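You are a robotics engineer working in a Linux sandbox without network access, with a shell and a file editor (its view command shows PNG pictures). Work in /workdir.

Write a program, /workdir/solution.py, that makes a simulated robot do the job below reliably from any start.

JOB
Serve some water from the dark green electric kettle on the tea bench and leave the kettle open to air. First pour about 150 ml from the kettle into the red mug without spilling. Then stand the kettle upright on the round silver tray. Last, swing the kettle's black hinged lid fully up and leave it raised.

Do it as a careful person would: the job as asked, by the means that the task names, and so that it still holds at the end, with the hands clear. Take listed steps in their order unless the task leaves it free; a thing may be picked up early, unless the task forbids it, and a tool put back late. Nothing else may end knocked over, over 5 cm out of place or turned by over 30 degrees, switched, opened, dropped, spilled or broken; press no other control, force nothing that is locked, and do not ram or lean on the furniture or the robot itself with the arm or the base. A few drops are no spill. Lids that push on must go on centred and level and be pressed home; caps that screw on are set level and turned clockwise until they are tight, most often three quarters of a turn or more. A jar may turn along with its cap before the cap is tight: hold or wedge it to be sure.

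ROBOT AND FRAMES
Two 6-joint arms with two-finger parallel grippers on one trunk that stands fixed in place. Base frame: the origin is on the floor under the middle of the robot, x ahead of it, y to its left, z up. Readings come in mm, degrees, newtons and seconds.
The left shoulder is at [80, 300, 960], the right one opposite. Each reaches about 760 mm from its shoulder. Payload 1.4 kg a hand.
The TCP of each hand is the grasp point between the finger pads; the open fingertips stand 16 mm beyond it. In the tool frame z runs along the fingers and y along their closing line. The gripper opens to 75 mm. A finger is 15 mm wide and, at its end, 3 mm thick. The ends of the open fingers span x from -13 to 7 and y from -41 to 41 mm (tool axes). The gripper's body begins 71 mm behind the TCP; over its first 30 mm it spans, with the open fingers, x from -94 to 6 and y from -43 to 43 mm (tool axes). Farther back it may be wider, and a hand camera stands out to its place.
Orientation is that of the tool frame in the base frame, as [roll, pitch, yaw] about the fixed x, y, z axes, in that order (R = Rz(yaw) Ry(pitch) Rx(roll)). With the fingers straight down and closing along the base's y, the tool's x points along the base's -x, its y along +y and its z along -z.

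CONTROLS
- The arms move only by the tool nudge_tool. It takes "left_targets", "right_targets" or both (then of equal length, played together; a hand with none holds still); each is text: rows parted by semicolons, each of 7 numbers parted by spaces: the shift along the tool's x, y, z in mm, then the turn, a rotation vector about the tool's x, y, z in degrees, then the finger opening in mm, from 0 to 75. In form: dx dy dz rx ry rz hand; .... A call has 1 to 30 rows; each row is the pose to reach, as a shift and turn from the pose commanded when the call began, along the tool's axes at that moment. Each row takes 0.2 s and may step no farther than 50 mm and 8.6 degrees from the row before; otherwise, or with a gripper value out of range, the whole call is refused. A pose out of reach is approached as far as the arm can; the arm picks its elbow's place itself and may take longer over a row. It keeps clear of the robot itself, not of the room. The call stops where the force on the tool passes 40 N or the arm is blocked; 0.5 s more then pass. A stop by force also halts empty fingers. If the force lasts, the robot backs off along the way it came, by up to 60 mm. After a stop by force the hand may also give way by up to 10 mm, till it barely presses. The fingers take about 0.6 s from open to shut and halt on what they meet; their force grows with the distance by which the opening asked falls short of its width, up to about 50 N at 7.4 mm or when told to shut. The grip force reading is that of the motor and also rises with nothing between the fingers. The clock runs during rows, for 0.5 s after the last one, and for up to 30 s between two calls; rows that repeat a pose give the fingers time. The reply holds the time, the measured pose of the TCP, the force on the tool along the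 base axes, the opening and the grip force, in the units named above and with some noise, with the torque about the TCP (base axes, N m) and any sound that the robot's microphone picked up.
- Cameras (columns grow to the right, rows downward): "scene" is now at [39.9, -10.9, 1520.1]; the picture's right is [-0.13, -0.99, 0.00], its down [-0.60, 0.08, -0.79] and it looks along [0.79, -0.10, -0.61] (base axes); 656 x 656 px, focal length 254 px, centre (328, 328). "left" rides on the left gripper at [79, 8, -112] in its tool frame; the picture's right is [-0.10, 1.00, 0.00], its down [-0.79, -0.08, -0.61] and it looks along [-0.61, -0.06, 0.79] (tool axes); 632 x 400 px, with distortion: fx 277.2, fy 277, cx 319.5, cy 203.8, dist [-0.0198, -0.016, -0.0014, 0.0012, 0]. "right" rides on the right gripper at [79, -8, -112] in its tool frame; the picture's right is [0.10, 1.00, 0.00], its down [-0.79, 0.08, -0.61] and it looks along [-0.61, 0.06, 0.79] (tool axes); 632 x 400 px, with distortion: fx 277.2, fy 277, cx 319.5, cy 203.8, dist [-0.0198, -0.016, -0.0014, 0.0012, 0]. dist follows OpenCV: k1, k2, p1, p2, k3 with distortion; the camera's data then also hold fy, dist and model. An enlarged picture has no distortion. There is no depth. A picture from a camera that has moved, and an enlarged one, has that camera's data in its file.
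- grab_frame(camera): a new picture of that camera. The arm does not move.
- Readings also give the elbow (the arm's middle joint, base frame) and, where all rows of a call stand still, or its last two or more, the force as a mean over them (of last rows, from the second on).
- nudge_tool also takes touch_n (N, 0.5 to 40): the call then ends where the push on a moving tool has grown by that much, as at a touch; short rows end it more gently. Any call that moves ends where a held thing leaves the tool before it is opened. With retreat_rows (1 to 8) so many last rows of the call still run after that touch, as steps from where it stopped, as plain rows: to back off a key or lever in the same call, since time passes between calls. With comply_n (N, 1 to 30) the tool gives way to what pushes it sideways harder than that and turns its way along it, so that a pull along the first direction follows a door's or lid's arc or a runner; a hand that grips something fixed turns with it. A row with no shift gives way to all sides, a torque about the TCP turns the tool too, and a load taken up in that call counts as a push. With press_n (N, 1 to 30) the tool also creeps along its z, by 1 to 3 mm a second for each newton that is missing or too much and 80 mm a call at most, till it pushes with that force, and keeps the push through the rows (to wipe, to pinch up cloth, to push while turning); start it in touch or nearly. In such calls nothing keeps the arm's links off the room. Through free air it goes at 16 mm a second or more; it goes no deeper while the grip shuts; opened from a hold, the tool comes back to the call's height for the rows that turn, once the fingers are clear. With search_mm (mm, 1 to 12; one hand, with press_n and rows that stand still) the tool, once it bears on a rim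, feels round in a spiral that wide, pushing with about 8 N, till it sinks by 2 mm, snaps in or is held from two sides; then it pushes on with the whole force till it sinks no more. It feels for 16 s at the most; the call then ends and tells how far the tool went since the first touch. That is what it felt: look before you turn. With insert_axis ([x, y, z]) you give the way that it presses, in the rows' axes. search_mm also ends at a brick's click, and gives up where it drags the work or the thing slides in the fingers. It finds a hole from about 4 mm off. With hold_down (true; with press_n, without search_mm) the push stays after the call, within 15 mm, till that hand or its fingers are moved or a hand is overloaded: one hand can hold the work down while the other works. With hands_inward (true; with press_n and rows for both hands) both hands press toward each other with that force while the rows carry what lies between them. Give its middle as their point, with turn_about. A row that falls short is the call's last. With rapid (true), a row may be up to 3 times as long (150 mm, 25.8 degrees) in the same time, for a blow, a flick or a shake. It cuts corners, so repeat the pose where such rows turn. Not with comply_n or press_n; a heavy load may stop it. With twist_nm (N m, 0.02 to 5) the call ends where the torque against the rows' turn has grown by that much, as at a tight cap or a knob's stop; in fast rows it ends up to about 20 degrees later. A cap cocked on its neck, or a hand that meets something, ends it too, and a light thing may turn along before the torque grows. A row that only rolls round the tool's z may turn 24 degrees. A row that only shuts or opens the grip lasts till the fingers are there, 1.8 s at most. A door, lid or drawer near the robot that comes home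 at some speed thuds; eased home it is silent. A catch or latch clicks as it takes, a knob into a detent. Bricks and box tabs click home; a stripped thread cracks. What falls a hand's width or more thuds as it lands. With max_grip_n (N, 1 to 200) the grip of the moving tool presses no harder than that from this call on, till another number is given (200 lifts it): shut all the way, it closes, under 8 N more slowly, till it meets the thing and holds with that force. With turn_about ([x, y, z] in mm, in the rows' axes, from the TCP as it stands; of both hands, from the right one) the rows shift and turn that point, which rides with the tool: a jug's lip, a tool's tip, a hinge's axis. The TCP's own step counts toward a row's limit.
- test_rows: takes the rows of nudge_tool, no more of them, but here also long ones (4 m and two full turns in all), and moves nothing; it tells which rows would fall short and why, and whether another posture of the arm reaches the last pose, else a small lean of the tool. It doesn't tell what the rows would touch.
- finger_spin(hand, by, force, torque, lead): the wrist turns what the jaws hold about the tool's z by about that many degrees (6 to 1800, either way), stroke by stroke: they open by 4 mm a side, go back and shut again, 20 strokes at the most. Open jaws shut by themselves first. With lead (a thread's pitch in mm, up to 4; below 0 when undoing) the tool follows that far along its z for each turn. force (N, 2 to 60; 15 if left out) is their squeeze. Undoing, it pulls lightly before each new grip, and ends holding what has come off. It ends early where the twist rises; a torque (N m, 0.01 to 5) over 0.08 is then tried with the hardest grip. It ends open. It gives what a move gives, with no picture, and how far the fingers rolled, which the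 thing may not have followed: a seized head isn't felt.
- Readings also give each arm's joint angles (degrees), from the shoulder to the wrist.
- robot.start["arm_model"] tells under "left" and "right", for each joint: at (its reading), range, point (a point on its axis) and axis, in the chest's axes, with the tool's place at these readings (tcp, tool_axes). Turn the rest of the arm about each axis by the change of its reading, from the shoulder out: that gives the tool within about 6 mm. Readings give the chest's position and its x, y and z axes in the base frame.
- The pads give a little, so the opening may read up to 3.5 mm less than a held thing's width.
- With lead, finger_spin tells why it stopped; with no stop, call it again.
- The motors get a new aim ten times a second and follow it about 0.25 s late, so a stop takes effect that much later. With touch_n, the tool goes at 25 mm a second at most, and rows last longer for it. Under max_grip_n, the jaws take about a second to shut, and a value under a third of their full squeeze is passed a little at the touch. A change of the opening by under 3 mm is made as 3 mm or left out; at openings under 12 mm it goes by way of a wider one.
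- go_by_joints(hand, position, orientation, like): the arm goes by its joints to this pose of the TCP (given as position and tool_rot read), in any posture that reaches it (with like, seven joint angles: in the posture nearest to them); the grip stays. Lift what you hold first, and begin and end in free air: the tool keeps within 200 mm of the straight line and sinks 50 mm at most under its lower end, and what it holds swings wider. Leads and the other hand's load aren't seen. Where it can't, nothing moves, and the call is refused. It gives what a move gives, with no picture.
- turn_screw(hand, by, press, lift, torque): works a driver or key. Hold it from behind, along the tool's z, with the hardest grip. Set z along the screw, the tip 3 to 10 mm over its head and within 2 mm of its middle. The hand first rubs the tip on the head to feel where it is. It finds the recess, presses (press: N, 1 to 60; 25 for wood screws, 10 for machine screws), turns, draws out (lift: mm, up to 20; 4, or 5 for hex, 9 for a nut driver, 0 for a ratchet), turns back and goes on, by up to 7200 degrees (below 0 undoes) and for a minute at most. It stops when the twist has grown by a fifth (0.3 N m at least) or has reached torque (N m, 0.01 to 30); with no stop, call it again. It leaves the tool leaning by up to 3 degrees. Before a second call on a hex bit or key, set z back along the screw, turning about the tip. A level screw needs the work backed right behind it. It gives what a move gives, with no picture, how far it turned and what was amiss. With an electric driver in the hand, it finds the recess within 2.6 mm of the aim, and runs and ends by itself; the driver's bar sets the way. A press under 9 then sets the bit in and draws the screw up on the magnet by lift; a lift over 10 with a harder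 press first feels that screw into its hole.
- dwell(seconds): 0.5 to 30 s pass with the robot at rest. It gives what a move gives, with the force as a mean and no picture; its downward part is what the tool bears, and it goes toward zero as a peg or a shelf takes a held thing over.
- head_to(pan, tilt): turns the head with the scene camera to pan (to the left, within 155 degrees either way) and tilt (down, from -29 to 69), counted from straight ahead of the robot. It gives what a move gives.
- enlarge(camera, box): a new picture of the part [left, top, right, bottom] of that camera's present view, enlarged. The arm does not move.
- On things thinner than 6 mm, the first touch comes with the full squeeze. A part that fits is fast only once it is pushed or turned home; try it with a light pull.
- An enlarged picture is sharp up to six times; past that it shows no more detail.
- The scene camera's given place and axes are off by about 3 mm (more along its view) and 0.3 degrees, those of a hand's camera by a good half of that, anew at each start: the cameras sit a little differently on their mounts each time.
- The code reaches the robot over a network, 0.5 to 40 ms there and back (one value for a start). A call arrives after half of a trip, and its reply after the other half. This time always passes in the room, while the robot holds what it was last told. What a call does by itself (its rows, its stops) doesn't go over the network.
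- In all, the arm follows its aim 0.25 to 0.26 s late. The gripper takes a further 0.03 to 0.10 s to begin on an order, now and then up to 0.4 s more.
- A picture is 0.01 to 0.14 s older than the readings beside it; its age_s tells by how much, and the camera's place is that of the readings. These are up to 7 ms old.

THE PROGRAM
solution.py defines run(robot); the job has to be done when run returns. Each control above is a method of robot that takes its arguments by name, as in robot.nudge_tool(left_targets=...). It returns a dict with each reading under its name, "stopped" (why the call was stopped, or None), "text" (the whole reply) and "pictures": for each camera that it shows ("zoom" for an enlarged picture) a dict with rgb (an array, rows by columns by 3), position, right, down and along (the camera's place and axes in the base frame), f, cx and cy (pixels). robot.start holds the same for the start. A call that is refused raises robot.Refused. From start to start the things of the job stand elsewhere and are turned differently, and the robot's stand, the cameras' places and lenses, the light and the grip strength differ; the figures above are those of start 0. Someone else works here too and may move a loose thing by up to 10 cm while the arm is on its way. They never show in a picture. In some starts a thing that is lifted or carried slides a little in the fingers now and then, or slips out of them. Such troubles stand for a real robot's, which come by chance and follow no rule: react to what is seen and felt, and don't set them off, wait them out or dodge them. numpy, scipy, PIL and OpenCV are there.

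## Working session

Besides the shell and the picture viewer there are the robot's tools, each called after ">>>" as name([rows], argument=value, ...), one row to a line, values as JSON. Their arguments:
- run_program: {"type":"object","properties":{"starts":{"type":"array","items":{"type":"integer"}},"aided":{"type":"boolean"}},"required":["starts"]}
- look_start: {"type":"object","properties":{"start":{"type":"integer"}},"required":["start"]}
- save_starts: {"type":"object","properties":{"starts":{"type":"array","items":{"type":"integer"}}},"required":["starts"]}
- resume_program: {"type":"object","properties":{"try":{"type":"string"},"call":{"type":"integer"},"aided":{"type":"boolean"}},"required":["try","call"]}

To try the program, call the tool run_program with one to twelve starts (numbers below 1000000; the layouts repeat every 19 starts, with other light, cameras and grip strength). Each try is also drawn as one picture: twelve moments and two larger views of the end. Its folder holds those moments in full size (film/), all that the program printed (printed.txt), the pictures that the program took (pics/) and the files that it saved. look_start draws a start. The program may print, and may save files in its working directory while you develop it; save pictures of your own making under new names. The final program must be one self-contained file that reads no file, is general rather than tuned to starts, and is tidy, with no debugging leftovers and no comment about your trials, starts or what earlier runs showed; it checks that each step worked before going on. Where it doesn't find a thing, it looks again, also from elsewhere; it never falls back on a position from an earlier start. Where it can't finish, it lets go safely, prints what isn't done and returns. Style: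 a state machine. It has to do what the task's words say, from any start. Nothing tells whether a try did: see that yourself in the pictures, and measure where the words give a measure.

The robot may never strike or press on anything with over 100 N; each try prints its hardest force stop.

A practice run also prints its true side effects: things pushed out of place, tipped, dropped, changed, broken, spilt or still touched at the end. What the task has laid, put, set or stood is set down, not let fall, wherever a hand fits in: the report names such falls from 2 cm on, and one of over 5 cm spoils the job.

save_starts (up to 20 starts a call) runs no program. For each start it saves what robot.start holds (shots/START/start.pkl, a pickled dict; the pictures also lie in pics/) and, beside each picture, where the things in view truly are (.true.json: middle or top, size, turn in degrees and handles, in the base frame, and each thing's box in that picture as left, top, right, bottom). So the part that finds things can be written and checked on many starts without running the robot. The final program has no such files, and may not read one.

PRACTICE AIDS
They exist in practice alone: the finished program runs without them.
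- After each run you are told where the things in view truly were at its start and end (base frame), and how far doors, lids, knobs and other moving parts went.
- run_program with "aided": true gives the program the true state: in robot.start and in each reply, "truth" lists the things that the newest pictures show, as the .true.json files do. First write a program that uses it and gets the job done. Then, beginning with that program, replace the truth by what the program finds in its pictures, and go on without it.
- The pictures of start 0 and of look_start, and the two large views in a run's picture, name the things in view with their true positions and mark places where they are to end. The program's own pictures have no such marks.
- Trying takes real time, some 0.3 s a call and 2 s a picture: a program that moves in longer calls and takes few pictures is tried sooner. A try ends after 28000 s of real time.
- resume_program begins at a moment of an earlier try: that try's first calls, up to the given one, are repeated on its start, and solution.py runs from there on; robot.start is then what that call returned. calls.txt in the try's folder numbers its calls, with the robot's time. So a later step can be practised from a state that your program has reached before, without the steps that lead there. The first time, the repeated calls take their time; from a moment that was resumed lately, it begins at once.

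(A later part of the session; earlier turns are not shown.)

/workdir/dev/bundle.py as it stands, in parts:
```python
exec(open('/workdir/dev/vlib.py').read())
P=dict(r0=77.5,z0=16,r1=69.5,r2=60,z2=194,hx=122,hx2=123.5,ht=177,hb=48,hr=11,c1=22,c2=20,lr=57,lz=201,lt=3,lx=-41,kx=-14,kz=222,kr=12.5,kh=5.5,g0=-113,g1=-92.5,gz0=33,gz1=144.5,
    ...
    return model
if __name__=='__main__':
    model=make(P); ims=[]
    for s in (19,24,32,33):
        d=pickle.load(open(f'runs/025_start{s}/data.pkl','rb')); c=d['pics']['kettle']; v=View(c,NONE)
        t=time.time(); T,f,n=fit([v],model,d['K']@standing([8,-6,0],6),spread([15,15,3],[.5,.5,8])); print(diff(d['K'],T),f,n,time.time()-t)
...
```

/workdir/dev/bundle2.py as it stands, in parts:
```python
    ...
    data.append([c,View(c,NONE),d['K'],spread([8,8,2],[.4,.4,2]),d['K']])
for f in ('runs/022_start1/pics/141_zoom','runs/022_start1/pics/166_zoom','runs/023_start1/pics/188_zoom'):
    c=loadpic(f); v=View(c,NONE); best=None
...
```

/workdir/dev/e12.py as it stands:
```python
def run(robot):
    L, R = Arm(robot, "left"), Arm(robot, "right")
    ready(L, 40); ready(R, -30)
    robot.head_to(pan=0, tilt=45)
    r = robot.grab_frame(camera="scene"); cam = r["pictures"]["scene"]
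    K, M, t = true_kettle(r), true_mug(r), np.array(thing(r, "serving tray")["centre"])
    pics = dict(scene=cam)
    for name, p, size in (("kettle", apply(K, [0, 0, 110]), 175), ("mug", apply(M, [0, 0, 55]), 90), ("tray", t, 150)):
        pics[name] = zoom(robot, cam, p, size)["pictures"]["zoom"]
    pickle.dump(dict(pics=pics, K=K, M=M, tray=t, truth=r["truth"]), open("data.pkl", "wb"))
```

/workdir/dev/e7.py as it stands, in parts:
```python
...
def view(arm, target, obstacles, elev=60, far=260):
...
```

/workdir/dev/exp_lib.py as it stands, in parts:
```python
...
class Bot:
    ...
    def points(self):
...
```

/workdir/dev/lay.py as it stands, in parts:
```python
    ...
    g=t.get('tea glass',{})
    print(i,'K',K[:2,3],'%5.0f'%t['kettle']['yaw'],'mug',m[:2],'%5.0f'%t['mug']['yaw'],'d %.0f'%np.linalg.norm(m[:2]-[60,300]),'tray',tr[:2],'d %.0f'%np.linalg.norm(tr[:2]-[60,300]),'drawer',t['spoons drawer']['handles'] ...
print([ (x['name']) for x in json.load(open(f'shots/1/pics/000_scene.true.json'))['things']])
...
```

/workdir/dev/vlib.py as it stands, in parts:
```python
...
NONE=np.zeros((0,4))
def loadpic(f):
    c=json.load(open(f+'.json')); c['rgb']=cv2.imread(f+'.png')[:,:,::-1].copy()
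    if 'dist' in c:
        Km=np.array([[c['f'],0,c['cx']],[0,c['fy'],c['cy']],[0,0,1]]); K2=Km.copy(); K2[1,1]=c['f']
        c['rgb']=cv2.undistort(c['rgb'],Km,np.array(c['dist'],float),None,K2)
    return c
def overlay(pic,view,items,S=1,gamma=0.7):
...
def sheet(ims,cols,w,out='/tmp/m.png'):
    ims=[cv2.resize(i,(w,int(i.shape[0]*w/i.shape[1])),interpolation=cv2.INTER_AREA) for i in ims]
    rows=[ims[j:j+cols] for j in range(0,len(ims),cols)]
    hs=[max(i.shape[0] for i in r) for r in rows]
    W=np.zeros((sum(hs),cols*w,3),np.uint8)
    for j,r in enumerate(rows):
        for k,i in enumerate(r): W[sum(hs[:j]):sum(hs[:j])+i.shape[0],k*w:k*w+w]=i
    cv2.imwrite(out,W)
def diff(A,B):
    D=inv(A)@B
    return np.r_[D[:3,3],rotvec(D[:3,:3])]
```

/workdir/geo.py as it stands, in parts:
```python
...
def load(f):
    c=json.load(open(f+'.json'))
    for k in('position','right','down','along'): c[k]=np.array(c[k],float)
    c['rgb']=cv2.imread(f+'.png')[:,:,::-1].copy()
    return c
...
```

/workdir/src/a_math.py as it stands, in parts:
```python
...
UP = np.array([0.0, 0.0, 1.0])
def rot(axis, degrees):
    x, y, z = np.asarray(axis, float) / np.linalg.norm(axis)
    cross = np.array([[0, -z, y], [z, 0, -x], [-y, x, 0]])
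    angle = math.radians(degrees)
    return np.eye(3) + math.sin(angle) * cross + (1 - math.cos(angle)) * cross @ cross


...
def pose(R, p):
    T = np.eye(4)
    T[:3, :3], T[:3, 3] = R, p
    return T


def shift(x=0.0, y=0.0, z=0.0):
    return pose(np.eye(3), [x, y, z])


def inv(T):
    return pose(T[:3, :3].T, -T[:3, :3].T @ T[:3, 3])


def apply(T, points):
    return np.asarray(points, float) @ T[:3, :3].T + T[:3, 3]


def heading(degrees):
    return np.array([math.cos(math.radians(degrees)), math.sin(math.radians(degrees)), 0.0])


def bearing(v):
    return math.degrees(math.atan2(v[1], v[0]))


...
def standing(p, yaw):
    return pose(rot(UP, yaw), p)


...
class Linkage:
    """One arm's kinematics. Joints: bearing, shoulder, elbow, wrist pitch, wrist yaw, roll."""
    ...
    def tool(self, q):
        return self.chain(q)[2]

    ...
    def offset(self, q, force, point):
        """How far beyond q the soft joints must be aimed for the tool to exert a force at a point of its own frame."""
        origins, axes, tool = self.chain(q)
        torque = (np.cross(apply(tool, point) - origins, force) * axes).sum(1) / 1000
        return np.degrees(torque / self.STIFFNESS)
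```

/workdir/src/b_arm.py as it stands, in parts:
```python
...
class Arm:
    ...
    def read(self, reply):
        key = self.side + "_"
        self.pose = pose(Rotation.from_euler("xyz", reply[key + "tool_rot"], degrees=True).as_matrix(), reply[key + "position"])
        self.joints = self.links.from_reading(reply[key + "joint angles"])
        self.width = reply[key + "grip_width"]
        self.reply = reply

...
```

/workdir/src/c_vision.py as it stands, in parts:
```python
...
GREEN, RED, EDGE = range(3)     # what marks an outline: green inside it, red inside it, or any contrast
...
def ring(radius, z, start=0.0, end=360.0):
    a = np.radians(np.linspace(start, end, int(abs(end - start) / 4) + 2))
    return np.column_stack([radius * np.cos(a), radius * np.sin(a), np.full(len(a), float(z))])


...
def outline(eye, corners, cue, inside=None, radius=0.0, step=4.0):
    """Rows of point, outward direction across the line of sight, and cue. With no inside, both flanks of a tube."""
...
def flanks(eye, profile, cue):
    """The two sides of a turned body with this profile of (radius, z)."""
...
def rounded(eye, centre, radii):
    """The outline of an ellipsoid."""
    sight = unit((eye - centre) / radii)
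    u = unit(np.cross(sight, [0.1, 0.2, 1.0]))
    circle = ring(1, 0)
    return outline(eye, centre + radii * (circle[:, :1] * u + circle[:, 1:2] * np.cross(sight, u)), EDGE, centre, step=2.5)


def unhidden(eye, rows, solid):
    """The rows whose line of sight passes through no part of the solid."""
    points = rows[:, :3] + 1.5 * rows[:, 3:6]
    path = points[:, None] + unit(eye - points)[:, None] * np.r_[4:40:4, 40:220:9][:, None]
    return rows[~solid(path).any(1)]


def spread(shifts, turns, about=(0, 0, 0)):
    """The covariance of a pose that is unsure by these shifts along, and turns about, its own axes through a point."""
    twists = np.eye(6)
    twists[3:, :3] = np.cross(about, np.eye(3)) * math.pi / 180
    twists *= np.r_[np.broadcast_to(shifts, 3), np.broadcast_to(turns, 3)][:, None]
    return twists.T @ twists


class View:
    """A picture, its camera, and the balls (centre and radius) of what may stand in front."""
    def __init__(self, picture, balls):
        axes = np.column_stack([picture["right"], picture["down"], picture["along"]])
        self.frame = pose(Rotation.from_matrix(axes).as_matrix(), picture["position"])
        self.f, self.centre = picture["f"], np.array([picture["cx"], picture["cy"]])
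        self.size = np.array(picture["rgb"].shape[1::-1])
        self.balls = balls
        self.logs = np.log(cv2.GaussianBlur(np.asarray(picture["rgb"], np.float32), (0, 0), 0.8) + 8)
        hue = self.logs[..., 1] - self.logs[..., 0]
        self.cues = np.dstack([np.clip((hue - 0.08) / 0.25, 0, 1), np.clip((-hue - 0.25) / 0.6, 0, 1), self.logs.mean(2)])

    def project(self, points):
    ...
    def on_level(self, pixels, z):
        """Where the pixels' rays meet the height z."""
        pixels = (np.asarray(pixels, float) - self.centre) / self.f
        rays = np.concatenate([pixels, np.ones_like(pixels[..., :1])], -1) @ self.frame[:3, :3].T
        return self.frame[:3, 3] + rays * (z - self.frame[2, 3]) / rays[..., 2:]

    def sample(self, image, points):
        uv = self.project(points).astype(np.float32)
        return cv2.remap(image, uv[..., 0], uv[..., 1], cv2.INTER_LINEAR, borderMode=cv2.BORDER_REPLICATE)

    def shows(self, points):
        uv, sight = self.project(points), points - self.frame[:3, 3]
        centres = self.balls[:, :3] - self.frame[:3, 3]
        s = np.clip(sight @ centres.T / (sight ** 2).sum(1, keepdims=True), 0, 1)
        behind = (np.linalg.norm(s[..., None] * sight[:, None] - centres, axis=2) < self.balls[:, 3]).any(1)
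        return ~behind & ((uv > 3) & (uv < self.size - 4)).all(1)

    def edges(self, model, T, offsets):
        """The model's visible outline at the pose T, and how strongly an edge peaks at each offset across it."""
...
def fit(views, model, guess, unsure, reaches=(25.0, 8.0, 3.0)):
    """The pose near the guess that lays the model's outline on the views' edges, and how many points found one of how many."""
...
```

View /tmp/m.png

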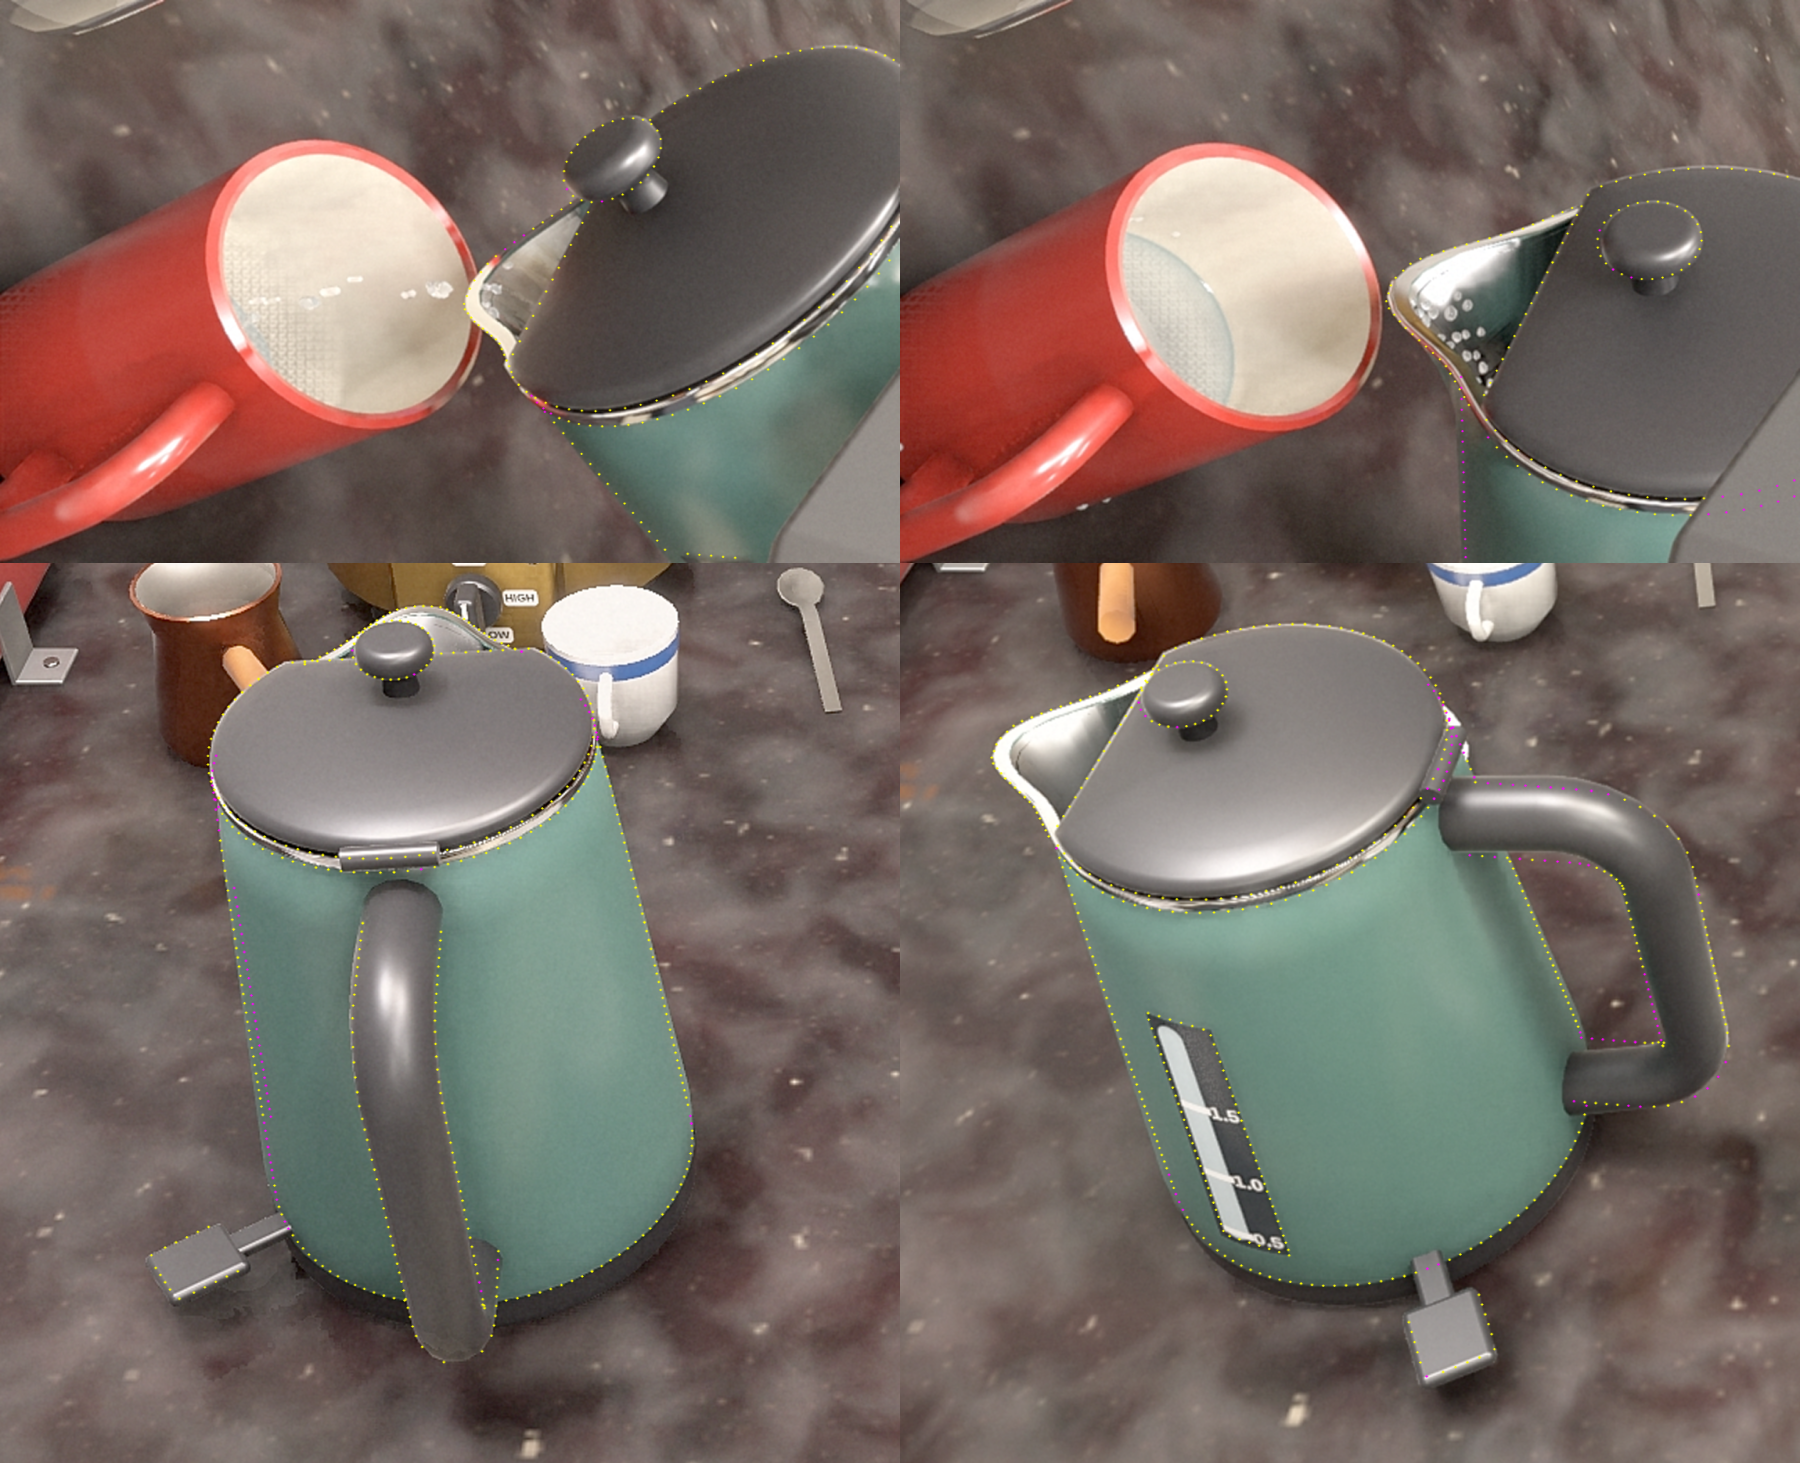

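```bash
cd /workdir; cat > src/d_things.py <<'E'

# ---------------------------------------------------------------- the things

BENCH = 920.0       # height of the bench top

# The kettle's frame stands on the middle of its foot, with x toward the handle.
BODY = np.array([[77.5, 16.5], [69.2, 105], [60, 194]])
HANDLE = np.array([[x, 0, z] for x, z in [(64, 178), (100, 178), (111, 175), (119.5, 166.5), (123, 155), (125.7, 70),
                                          (123, 59), (115, 51), (104, 48), (78, 48)]])
BAR = np.array([123.5, 0, 126])
SPOUT = np.array([-81.5, 0, 196])
LIP = [r * heading(a) + 197 * UP for r, a in [(60.5, 140), (63.3, 156), (73.5, 168), (80, 174), (81.5, 180),
                                              (80, 186), (73.5, 192), (63.3, 204), (60.5, 220)]]
GAUGE = np.array([r * heading(a) + z * UP for r, a, z in [(76, -113, 32.5), (65, -113, 144.5), (65, -93, 144.5),
                                                          (76, -93, 32.5), (76, -113, 32.5)]])
SWITCH = np.array([[100, -10, 28], [123, -10, 28], [123, 10, 28], [100, 10, 28]]) @ rot(UP, -59).T
LID = np.vstack([ring(56.8, 200.5, -135.5, 135.5), [56.8 * heading(-135.5) + 200.5 * UP]])
KNOB, KNOB_RADII = np.array([-14.0, 0, 223]), np.array([12.5, 12.5, 7])
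HINGE, LID_OPEN = np.array([59.3, 0, 199]), 82.0
KETTLE_BALLS = np.array([[0, 0, 45, 86], [0, 0, 110, 76], [0, 0, 170, 68], [-14, 0, 218, 18], [-68, 0, 186, 20],
                         [112, 0, 56, 24], [124, 0, 95, 22], [124, 0, 132, 22], [108, 0, 170, 24], [57, -96, 26, 20.0]])

MUG_RADIUS, MUG_BORE, MUG_HEIGHT, MUG_DEPTH = 39.0, 35.0, 98.0, 92.0
TRAY_RADIUS, TRAY_FLOOR, TRAY_HEIGHT = 114.0, 68.0, 19.0


def lid_pose(angle):
    return shift(*HINGE) @ pose(rot([0, 1, 0], angle), np.zeros(3)) @ shift(*-HINGE)


def in_body(points):
    z = points[..., 2]
    top = np.where(points[..., 0] > -42, 199, 192)
    return (np.hypot(points[..., 0], points[..., 1]) < np.interp(z, BODY[:, 1], BODY[:, 0]) - 1.5) & (z > 0) & (z < top)


def in_kettle(points, lid):
    x, y, z = np.moveaxis(points, -1, 0)
    across, up = x - 102 + 0.03 * (z - 113), np.abs(z - 113) - 43
    handle = np.hypot(np.hypot(np.maximum(across, 0), np.maximum(up, 0)) + np.minimum(np.maximum(across, up), 0) - 22, y) < 11
    local = apply(inv(lid_pose(lid)), points)
    cover = (np.hypot(local[..., 0], local[..., 1]) < 58) & (local[..., 0] > -42) & (np.abs(local[..., 2] - 199) < 4.5)
    return in_body(points) | (handle & (x > 60)) | cover | ((((local - KNOB) / KNOB_RADII) ** 2).sum(-1) < 1)


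def green_parts(eye):
    return np.vstack([flanks(eye, BODY, GREEN), outline(eye, ring(*BODY[0]), GREEN, 1e4 * UP),
                      outline(eye, ring(*BODY[2], -135, 135), GREEN, -1e4 * UP)])


def lid_parts(eye, lid):
    T = lid_pose(lid)
    eye = apply(inv(T), eye)
    rows = np.vstack([outline(eye, LID, EDGE, 200 * UP, 3), rounded(eye, KNOB, KNOB_RADII)])
    return np.column_stack([apply(T, rows[:, :3]), rows[:, 3:6] @ T[:3, :3].T, rows[:, 6]])


def body_model(eye):
    return unhidden(eye, green_parts(eye), in_body)


def kettle_model(eye, lid=0.0):
    rows = np.vstack([green_parts(eye), lid_parts(eye, lid), outline(eye, HANDLE, EDGE, radius=11),
                      outline(eye, GAUGE, EDGE, GAUGE[:4].mean(0)), outline(eye, SWITCH, EDGE, SWITCH.mean(0), 2),
                      outline(eye, LIP, EDGE, 197 * UP, step=3)])
    return unhidden(eye, rows, lambda points: in_kettle(points, lid))


def mug_model(eye):
    near, top = bearing(eye), MUG_HEIGHT * UP
    bore = outline(eye, ring(MUG_BORE, MUG_HEIGHT - 0.5), RED, top, step=2.5) * [1, 1, 1, -1, -1, -1, 1]
    return np.vstack([bore, flanks(eye, [[MUG_RADIUS, 8], [MUG_RADIUS, MUG_HEIGHT]], RED),
                      outline(eye, ring(MUG_RADIUS, MUG_HEIGHT - 0.5, near + 95, near + 265), RED, top, step=2.5),
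                      outline(eye, ring(MUG_RADIUS, 4, near - 80, near + 80), RED, top)])


def tray_model(eye):
    return np.vstack([outline(eye, ring(TRAY_RADIUS, TRAY_HEIGHT), EDGE, TRAY_HEIGHT * UP),
                      outline(eye, ring(TRAY_FLOOR, 3), EDGE, 3 * UP, step=8)])


def agreement(view, model, T):
    """How much of the model's visible outline lies on edges, from 0 to 1."""
    offsets = np.linspace(-4, 4, 17)
    rows, peaks = view.edges(model, T, offsets)
    return (peaks @ np.exp(-0.5 * (offsets / 1.5) ** 2)).sum() / max(len(rows), 30)


def patches(view, cue, height, least, most):
    """The places at this height of the picture's green or red patches that cover so many square mm and lie within reach."""
    count, _, stats, middles = cv2.connectedComponentsWithStats((view.cues[..., cue] > 0.6).astype(np.uint8))
    found = []
    for i in range(1, count):
        place = view.on_level(middles[i], height)
        depth = apply(inv(view.frame), place)[2]
        area = stats[i, cv2.CC_STAT_AREA] * (depth / view.f) ** 2
        if depth > 0 and least < area < most and 200 < place[0] < 850 and abs(place[1]) < 650:
            found.append((area, place))
    return [place for _, place in sorted(found, key=lambda item: -item[0])]


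def from_above(view, z):
    """The picture's log brightness as a map at the height z, 2 mm a cell, and the cells' places."""
    places = np.stack(np.meshgrid(np.arange(150.0, 900, 2), np.arange(-640.0, 640, 2), [z], indexing="ij"), -1)[:, :, 0]
    return view.sample(view.cues, places)[..., EDGE], places


def round_places(view):
    """The likeliest places of a bright disc of the tray's size."""
    light, places = from_above(view, BENCH + TRAY_HEIGHT)
    light = cv2.GaussianBlur(light, (0, 0), 1.2)
    pad = int(TRAY_RADIUS / 2) + 6
    light = np.pad(light, pad, mode="edge")
    score = np.zeros(places.shape[:2], np.float32)
    for direction in ring(1, 0)[::2, :2]:
        inner, outer = (np.roll(light, -np.rint(direction * r / 2).astype(int), (0, 1))[pad:-pad, pad:-pad]
                        for r in (TRAY_RADIUS - 5, TRAY_RADIUS + 6))
        score += np.clip(inner - outer, -0.3, 0.3)
    found = []
    for _ in range(3):
        i, j = np.unravel_index(score.argmax(), score.shape)
        found.append(places[i, j])
        score[max(i - 20, 0):i + 20, max(j - 20, 0):j + 20] = -np.inf
    return found


def front_edge(view, things):
    """The bench's front edge, the first long straight line in front of the things: its inward normal and its offset."""
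    best, sides = None, np.arange(-450.0, 450, 6)
    for angle in np.arange(-16, 16.1, 0.5):
        normal, along = heading(angle), heading(angle + 90)
        offsets = np.arange(min(p @ normal for p in things) - 30, 150, -2)
        if len(offsets) < 10:
            continue
        light = view.sample(view.cues, offsets[:, None, None] * normal + sides[:, None] * along + BENCH * UP)[..., EDGE]
        steps = np.abs(np.median(light[2:] - light[:-2], axis=1))
        if best is None or (steps ** 2).sum() > best[0]:
            best = (steps ** 2).sum(), normal, offsets[1 + np.argmax(steps > min(0.12, 0.5 * steps.max()))]
    return best and best[1:]
E
cat > dev/t1.py <<'E'
exec(open('/workdir/dev/vlib.py').read())
def truth(s):
    t={x['name']:{**x,'centre':x.get('centre',x.get('top'))} for x in json.load(open(f'shots/{s}/pics/000_scene.true.json'))['things']}
    k=t['kettle']; c=np.array(k['centre'])-29*heading(k['yaw']); c[2]=920
    m=t['mug']; mc=np.array(m['centre'])-19.5*heading(m['yaw']); mc[2]=920
    tr=np.array(t['serving tray']['centre']); tr[2]=920
    return standing(c,k['yaw']),mc,tr,t['spoons drawer']['handles'][0][0]
if __name__=='__main__':
  for s in range(19):
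    K,m,tr,e=truth(s); c=loadpic(f'shots/{s}/pics/000_scene'); v=View(c,NONE); t=time.time()
    k=patches(v,GREEN,BENCH+85,3000,60000); mm=patches(v,RED,BENCH+45,1500,14000); r=round_places(v); n,o=front_edge(v,[K[:3,3],m,tr])
    print(s,[(p-K[:3,3])[:2].round() for p in k],'|',[(p-m)[:2].round() for p in mm],'|',(r[0]-tr)[:2],'| edge',bearing(n).__round__(1),round(o-e),'%.1fs'%(time.time()-t))
  ims=[]
  for s in (19,24,32,33):
    d=pickle.load(open(f'runs/025_start{s}/data.pkl','rb'))
    print([x['axis'] for x in d['truth'] if 'spoons' in x['name']])
    for name,model,T in (('mug',mug_model,d['M']),('tray',tray_model,standing([*d['tray'][:2],920],0))):
        c=d['pics'][name]; v=View(c,NONE); T2,a,n=fit([v],model,shift(8,8)@T,spread([15,15,3],[.5,.5,.1])); print(name,T2[:3,3]-T[:3,3],a,n,agreement(v,model,T2))
        if s in(19,33): ims.append(overlay(c,v,[(model,T2)],2))
  sheet(ims,2,800)
E
python3 dev/t1.py | sed 's/array//g'
```

```text
0 [([-30., -40.]), ([-23.,  41.])] | [([6., 9.])] | [ 1. -1.] | edge 0.0 -3 0.1s
1 [([-24.,  -3.])] | [([-10.,  18.]), ([229., 727.])] | [4. 4.] | edge 0.0 2 0.1s
2 [([-22., -10.])] | [([-16.,  -5.])] | [0. 2.] | edge 0.0 1 0.1s
3 [([-29., -26.])] | [([-31.,   4.])] | [-7.  0.] | edge 0.0 -11 0.1s
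4 [] | [([-10.,  -6.]), ([194., 675.])] | [-2.  2.] | edge -0.5 -1 0.1s
5 [([-10., -33.]), ([-28.,  47.])] | [([ 2., 18.]), ([326., 832.])] | [6. 7.] | edge 0.0 5 0.1s
6 [([-19.,  -8.])] | [([-13.,  10.])] | [4. 4.] | edge -0.5 1 0.1s
7 [([-24., -28.])] | [([-8.,  6.])] | [-2.  2.] | edge 0.0 -4 0.1s
8 [([-16.,  -8.])] | [([318., 901.]), ([-1., -5.]), ([299., 750.])] | [6. 6.] | edge 0.0 4 0.1s
9 [([-31., -13.])] | [([266., 794.]), ([-17.,   6.]), ([251., 639.])] | [-2.  1.] | edge 0.0 -4 0.1s
10 [([-27., -37.]), ([-23.,  45.])] | [([-21.,  31.]), ([255., 682.])] | [-4. -2.] | edge 0.0 -7 0.1s
11 [([-23.,  -4.])] | [([306., 873.]), ([-1., 13.]), ([250., 735.])] | [ 4. -2.] | edge 0.0 0 0.1s
12 [([-20., -23.]), ([ 76., 443.])] | [([ -4., -10.])] | [2. 4.] | edge 0.0 1 0.1s
13 [([-19., -11.])] | [([-18.,  -8.]), ([254., 728.])] | [ 2. -3.] | edge 0.0 -4 0.1s
14 [([-25., -14.])] | [([-12.,  -7.]), ([299., 708.])] | [-2.  2.] | edge 0.0 -3 0.1s
15 [([-28., -31.])] | [([-3., 12.]), ([259., 669.])] | [-2. -2.] | edge 0.0 -2 0.1s
16 [([-30.,  -6.])] | [([-4., 12.]), ([243., 714.])] | [2. 0.] | edge 0.0 -3 0.1s
17 [([-28., -17.])] | [([-11.,  12.]), ([249., 683.])] | [0. 2.] | edge 0.0 -3 0.1s
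18 [] | [([-4., 12.])] | [1. 8.] | edge 0.0 0 0.1s
[]
mug [-3.7  2.2 13. ] 155 203 0.6713321330357972
tray [ 0.7 -3.1  5.4] 227 232 0.8464998126178974
[]
mug [-7.  10.1  6.6] 141 203 0.6624212645007821
tray [-10.8   6.7   8.6] 230 232 0.9222892912449404
[]
mug [-7.9  0.1  6.3] 157 203 0.6949432964125639
tray [-1.  -1.2 -1.1] 232 232 0.816666577003864
[]
mug [-1.7  6.9 13.3] 164 203 0.7568941713318459
tray [4.6 4.1 3.8] 226 232 0.7484248100749454
```

View /tmp/m.png

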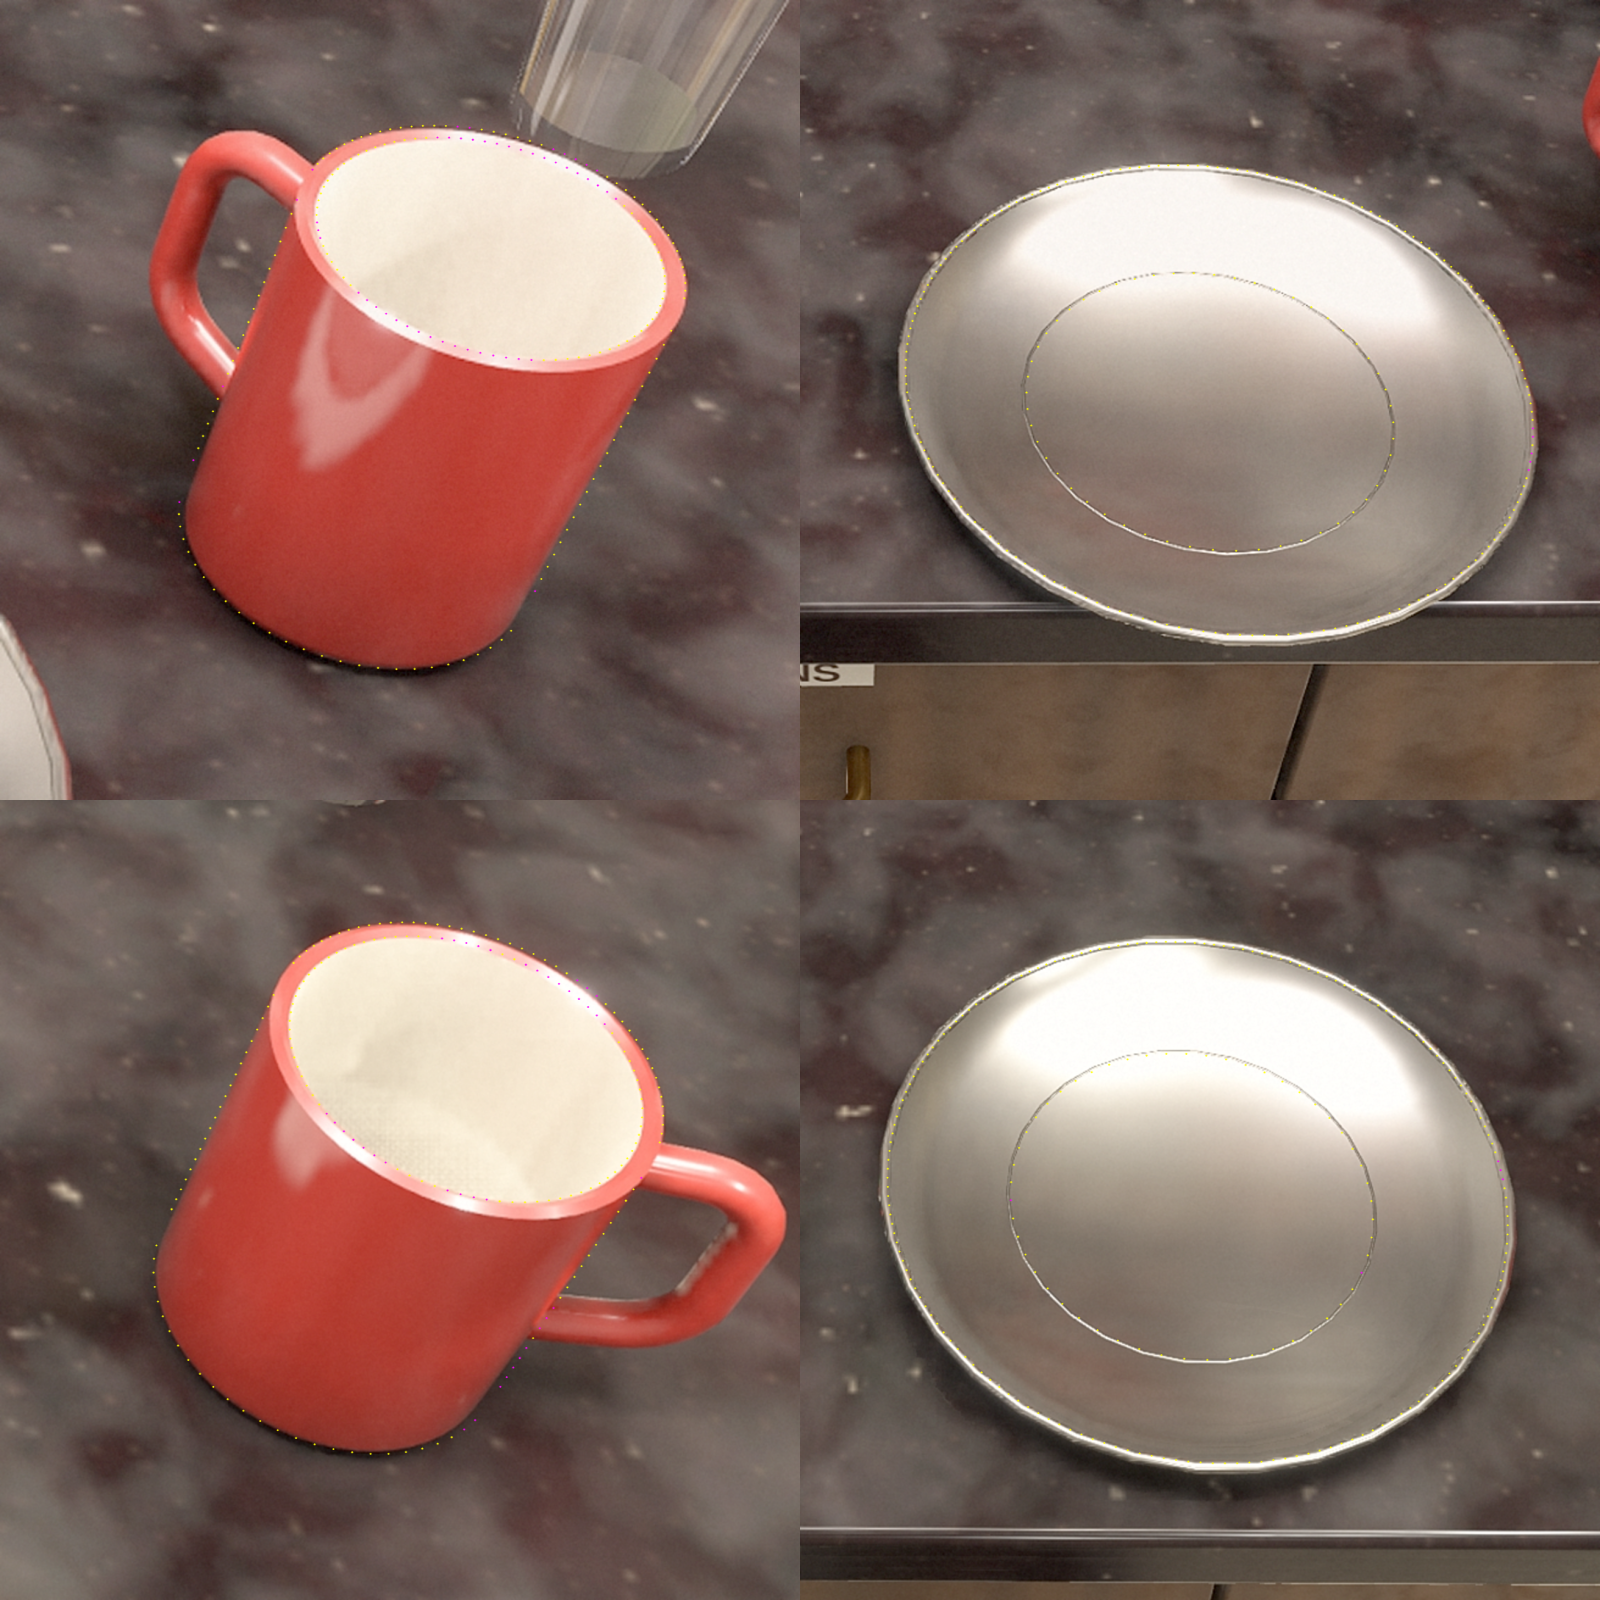

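```bash
cd /workdir; python3 - <<'E'
__name__='x'
exec(open('/workdir/dev/t1.py').read())
np.set_printoptions(precision=2)
for s in range(19):
    K,m,tr,e=truth(s); c=loadpic(f'shots/{s}/pics/000_scene'); v=View(c,NONE)
    eye=v.frame[:3,3]; b=bearing(eye-K[:3,3])
    P=np.array([[K[:3,3]+(77-z*0.09)*heading(b+a)+z*UP for a in range(-70,71,7)] for z in range(30,180,10)])
    L=v.sample(v.logs,P).reshape(-1,3); h=L[:,1]-L[:,0]; bb=L[:,2]-L[:,1]
    g=h>np.percentile(h,50)
    al=v.logs.reshape(-1,3); br=al[(al.min(1)>4.6)&(al.max(1)<5.5)]
    P=np.array([[tr+[x,y,0] for x in range(130,200,5)] for y in range(-100,100,5)],float); B=v.sample(v.logs,P).reshape(-1,3)
    P=np.array([[m+39*heading(bearing(eye-m)+a)+z*UP for a in range(-50,51,7)] for z in range(20,80,10)]); R=v.sample(v.logs,P).reshape(-1,3)
    o=''
    for cam in('left','right'):
        a2=View(loadpic(f'shots/{s}/pics/000_{cam}'),NONE).logs[340:,200:450].reshape(-1,3); o+=' %s %.2f'%(cam[0],np.median(a2[:,1]-a2[:,0]))
    print(s,'kettle hue',np.percentile(h,[35,60,90]),'b-g %.2f'%np.median(bb[g]),'lum',np.exp(np.median(L[g],0)).round()-8,'| all %.2f bright %.2f bench %.2f mug %.2f'%(np.median(al[:,1]-al[:,0]),np.median(br[:,1]-br[:,0]),np.median(B[:,1]-B[:,0]),np.median(R[:,1]-R[:,0])),o)
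E
```

```text
0 kettle hue [0.21 0.24 0.27] b-g -0.15 lum [42. 57. 49.] | all -0.12 bright -0.09 bench -0.19 mug -1.32  l -0.14 r -0.09
1 kettle hue [0.23 0.28 0.31] b-g -0.15 lum [44. 61. 52.] | all -0.11 bright -0.07 bench -0.18 mug -1.38  l -0.06 r -0.04
2 kettle hue [0.36 0.4  0.43] b-g -0.05 lum [48. 77. 73.] | all 0.04 bright 0.06 bench -0.00 mug -1.18  l -0.04 r -0.04
3 kettle hue [0.19 0.28 0.32] b-g -0.12 lum [43. 62. 53.] | all -0.08 bright -0.05 bench -0.16 mug -1.34  l -0.09 r -0.06
4 kettle hue [0.18 0.2  0.22] b-g -0.19 lum [48. 60. 48.] | all -0.18 bright -0.15 bench -0.27 mug -1.43  l -0.07 r -0.05
5 kettle hue [0.24 0.3  0.34] b-g -0.09 lum [42. 62. 56.] | all -0.07 bright -0.04 bench -0.12 mug -1.34  l -0.02 r -0.04
6 kettle hue [0.24 0.29 0.33] b-g -0.12 lum [51. 74. 65.] | all -0.09 bright -0.05 bench -0.15 mug -1.33  l -0.05 r -0.06
7 kettle hue [0.23 0.27 0.3 ] b-g -0.09 lum [53. 75. 68.] | all -0.09 bright -0.06 bench -0.15 mug -1.35  l -0.04 r -0.03
8 kettle hue [0.29 0.32 0.35] b-g -0.07 lum [45. 66. 61.] | all -0.05 bright -0.03 bench -0.09 mug -1.28  l -0.05 r -0.02
9 kettle hue [0.24 0.28 0.33] b-g -0.08 lum [43. 62. 56.] | all -0.05 bright -0.04 bench -0.12 mug -1.32  l -0.07 r -0.03
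10 kettle hue [0.26 0.31 0.34] b-g -0.10 lum [37. 55. 48.] | all -0.06 bright -0.04 bench -0.13 mug -0.79  l 0.02 r -0.01
11 kettle hue [0.29 0.33 0.36] b-g -0.11 lum [50. 74. 65.] | all -0.07 bright -0.04 bench -0.12 mug -1.30  l -0.02 r -0.01
12 kettle hue [0.24 0.31 0.34] b-g -0.11 lum [38. 57. 50.] | all -0.05 bright -0.04 bench -0.12 mug -1.30  l -0.04 r -0.04
13 kettle hue [0.3  0.33 0.36] b-g -0.07 lum [40. 60. 56.] | all -0.05 bright -0.04 bench -0.11 mug -1.27  l -0.04 r -0.01
14 kettle hue [0.26 0.3  0.33] b-g -0.10 lum [39. 56. 50.] | all -0.09 bright -0.07 bench -0.15 mug -1.35  l -0.07 r -0.04
15 kettle hue [0.2  0.26 0.3 ] b-g -0.18 lum [40. 56. 45.] | all -0.10 bright -0.09 bench -0.19 mug -1.39  l -0.07 r -0.06
16 kettle hue [0.24 0.28 0.32] b-g -0.16 lum [44. 64. 53.] | all -0.11 bright -0.07 bench -0.17 mug -1.37  l -0.08 r -0.10
17 kettle hue [0.27 0.31 0.33] b-g -0.11 lum [46. 67. 59.] | all -0.08 bright -0.07 bench -0.15 mug -1.38  l -0.05 r -0.09
18 kettle hue [0.14 0.16 0.19] b-g -0.21 lum [46. 58. 45.] | all -0.19 bright -0.17 bench -0.26 mug -1.45  l -0.08 r -0.05
```

```bash
cd /workdir; python3 - <<'E'
s=open('src/c_vision.py').read()
s=s.replace('''        self.cues = np.dstack([np.clip((hue - 0.08) / 0.25, 0, 1), np.clip((-hue - 0.25) / 0.6, 0, 1), self.logs.mean(2)])
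''','''        hue -= np.median(np.append(hue[np.abs(hue + 0.08) < 0.2], -0.08))
        self.cues = np.dstack([np.clip((hue - 0.12) / 0.24, 0, 1), np.clip((-hue - 0.12) / 0.6, 0, 1), self.logs.mean(2)])
''')
open('src/c_vision.py','w').write(s)
E
cat > dev/bundle3.py <<'E'
exec(open('/workdir/dev/vlib.py').read())
from scipy.optimize import minimize
P=dict(ro=39,ri=35.5,zi=97.5,zo=97.5,rs=39,rb=38.5,zb=4,tr=115,tz=19,tf=68,tfz=3)
def mugm(P):
    p=type('P',(),P)
    def model(eye):
        near, top = bearing(eye), 98 * UP
        bore = outline(eye, ring(p.ri, p.zi), RED, top, step=2.5) * [1, 1, 1, -1, -1, -1, 1]
        return np.vstack([bore, flanks(eye, [[p.rs, 8], [p.rs, 98]], RED), outline(eye, ring(p.ro, p.zo, near + 95, near + 265), RED, top, step=2.5), outline(eye, ring(p.rb, p.zb, near - 80, near + 80), RED, top)])
    return model
def traym(P):
    p=type('P',(),P)
    return lambda eye: np.vstack([outline(eye, ring(p.tr, p.tz), EDGE, p.tz * UP), outline(eye, ring(p.tf, p.tfz), EDGE, 3 * UP, step=8)])
data=[]
for s in (19,24,32,33):
    d=pickle.load(open(f'runs/025_start{s}/data.pkl','rb'))
    K=fit([View(d['pics']['kettle'],NONE)],kettle_model,d['K'],spread(8,[.4,.4,1]))[0]; e=K[:3,3]-d['K'][:3,3]; print('kettle err',e)
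    data.append([d['pics']['mug'],View(d['pics']['mug'],NONE),mugm,None,standing(d['M'][:3,3],0),spread(4,[.4,.4,.1])])
    data.append([d['pics']['tray'],View(d['pics']['tray'],NONE),traym,None,standing([*d['tray'][:2],920],0),spread(4,[.4,.4,.1])])
for f in ('runs/022_start1/pics/141_zoom','runs/023_start1/pics/188_zoom'):
    c=loadpic(f); data.append([c,View(c,NONE),mugm,None,standing([536,-327,920],0),spread(20,[3,3,.1])])
off=np.linspace(-3,3,49); kern=np.exp(-0.5*(off/0.5)**2)
def score(P,kind): return sum((d[1].edges(d[2](P),d[3],off)[1]@kern).mean() for d in data if d[2] is kind)
for it in range(5):
    for d in data: d[3]=fit([d[1]],d[2](P),d[4],d[5],(30,8,3))[0]
    for k in P:
        kind=traym if k[0]=='t' else mugm; base=score(P,kind)
        if k in('zi',): continue
        for step in (1,.5,.25):
            for sg in (1,-1):
                s=score({**P,k:P[k]+sg*step},kind)
                if s>base+1e-3: base=s; P[k]+=sg*step; break
    print(P)
for d in data: print(diff(d[4],d[3]))
E
python3 dev/bundle3.py
```

```text
kettle err [ 2.3 -3.3  1.8]
kettle err [-0.7  4.5 -2. ]
kettle err [-1.3  0.3 -0. ]
kettle err [3.8 5.5 5.2]
{'ro': 39.5, 'ri': 35.75, 'zi': 97.5, 'zo': 97.5, 'rs': 38.75, 'rb': 38.5, 'zb': 3.75, 'tr': 115, 'tz': 19.25, 'tf': 68.5, 'tfz': 4.75}
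{'ro': 39.75, 'ri': 35.75, 'zi': 97.5, 'zo': 97.5, 'rs': 38.75, 'rb': 38.5, 'zb': 3.75, 'tr': 115, 'tz': 19.25, 'tf': 68.5, 'tfz': 4.75}
{'ro': 40.0, 'ri': 36.0, 'zi': 97.5, 'zo': 97.25, 'rs': 38.75, 'rb': 38.5, 'zb': 3.75, 'tr': 115, 'tz': 19.25, 'tf': 68.5, 'tfz': 4.75}
{'ro': 40.25, 'ri': 36.0, 'zi': 97.5, 'zo': 97.25, 'rs': 38.75, 'rb': 38.5, 'zb': 3.75, 'tr': 115, 'tz': 19.25, 'tf': 68.5, 'tfz': 4.75}
{'ro': 40.25, 'ri': 36.0, 'zi': 97.5, 'zo': 97.25, 'rs': 38.75, 'rb': 38.5, 'zb': 3.75, 'tr': 115, 'tz': 19.25, 'tf': 68.5, 'tfz': 4.75}
[-0.7  0.2  8.5 -0.5 -0.8 -0. ]
[-4.3 -0.9  9.9 -0.1  0.1 -0. ]
[-3.4  6.7  0.4 -0.3 -0.5  0. ]
[-7.   6.   3.6  0.2  0.1  0. ]
[-5.  -1.6  1.5 -0.3 -0.5  0. ]
[-5.3  0.1  5.1  0.1  0.2 -0. ]
[ 1.   5.1  8.1 -0.3 -0.5  0. ]
[-0.2  5.1 10.2  0.1 -0.2 -0. ]
[ 10.5  16.8 -13.1   1.    1.3   0. ]
[  9.6  16.2 -13.5   0.8   1.4  -0. ]
```

```bash
cd /workdir; python3 - <<'E'
s=open('src/d_things.py').read()
s=s.replace('MUG_RADIUS, MUG_BORE, MUG_HEIGHT, MUG_DEPTH = 39.0, 35.0, 98.0, 92.0','MUG_RADIUS, MUG_BORE, MUG_HEIGHT, MUG_DEPTH = 39.4, 35.6, 97.5, 92.0')
s=s.replace('114.0, 68.0, 19.0','115.5, 68.5, 19.0').replace('ring(MUG_BORE, MUG_HEIGHT - 0.5)','ring(MUG_BORE, MUG_HEIGHT)').replace('MUG_HEIGHT - 0.5, near','MUG_HEIGHT, near')
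s=s.replace('[[MUG_RADIUS, 8], [MUG_RADIUS, MUG_HEIGHT]]','[[38.2, 8], [38.8, MUG_HEIGHT]]').replace('ring(MUG_RADIUS, 4,','ring(38.2, 4,').replace('ring(TRAY_FLOOR, 3), EDGE, 3 * UP','ring(TRAY_FLOOR, 4), EDGE, 4 * UP')
open('src/d_things.py','w').write(s)
E
cat > dev/t2.py <<'E'
exec(open('/workdir/dev/vlib.py').read())
FINGER=np.array([[-3,1,10,9],[-5,4,-5,13],[-9,8,-23,18],[-14,12,-43,24],[-55,0,-52,32.]])
PALM=np.array([[-18,0,-82,38],[-62,0,-85,46],[-44,0,-130,42],[-44,0,-172,42],[-85,0,-166,42.]])
ims=[]
for f,w,side in (('runs/014_start1/pics/014_left',54,1),('runs/022_start1/pics/136_left',0,1),('shots/0/pics/000_right',75,-1)):
    c=loadpic(f); v=View(c,NONE)
    C = pose(Rotation.from_matrix(np.array([[-0.10 * side, 1.0, 0], [-0.79, -0.08 * side, -0.61], [-0.61, -0.06 * side, 0.79]]).T).as_matrix(), [79, 8 * side, -112])
    T=v.frame@inv(C); F=FINGER+[0,w/2,0,0]; B=np.vstack([F,F*[1,-1,1,1],PALM]); v.balls=np.column_stack([apply(T,B[:,:3]),B[:,3]])
    uv=np.stack(np.meshgrid(np.arange(0,632,4),np.arange(0,400,4)),-1).reshape(-1,2)
    P=apply(v.frame,np.column_stack([(uv-v.centre)/v.f,np.ones(len(uv))])*400)
    im=(255*(c['rgb']/255.)**0.6).astype(np.uint8)[:,:,::-1].copy()
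    for (a,b),ok in zip(uv,v.shows(P)):
        if not ok: im[b,a]=(0,255,255)
    ims.append(im)
sheet(ims,3,632)
L=Linkage('left')
for q0 in ([0,8,118,53,0,0],[16,26,94,60,0,17],[0,5,87,88,0,0]):
    q0=np.array(q0,float); q1=np.array([50,-55,135,20,0,0.])
    print([tuple(L.tool(q0+(q1-q0)*s)[[0,2],3].round().astype(int).tolist()) for s in np.linspace(0,1,9)])
E
python3 dev/t2.py
```

```text
[(310, 885), (323, 908), (330, 934), (330, 963), (322, 994), (308, 1027), (287, 1061), (260, 1095), (229, 1128)]
[(379, 886), (375, 921), (365, 955), (350, 988), (331, 1020), (308, 1050), (283, 1079), (257, 1105), (229, 1128)]
[(306, 1034), (311, 1037), (313, 1043), (311, 1052), (304, 1064), (293, 1078), (276, 1093), (255, 1110), (229, 1128)]
```

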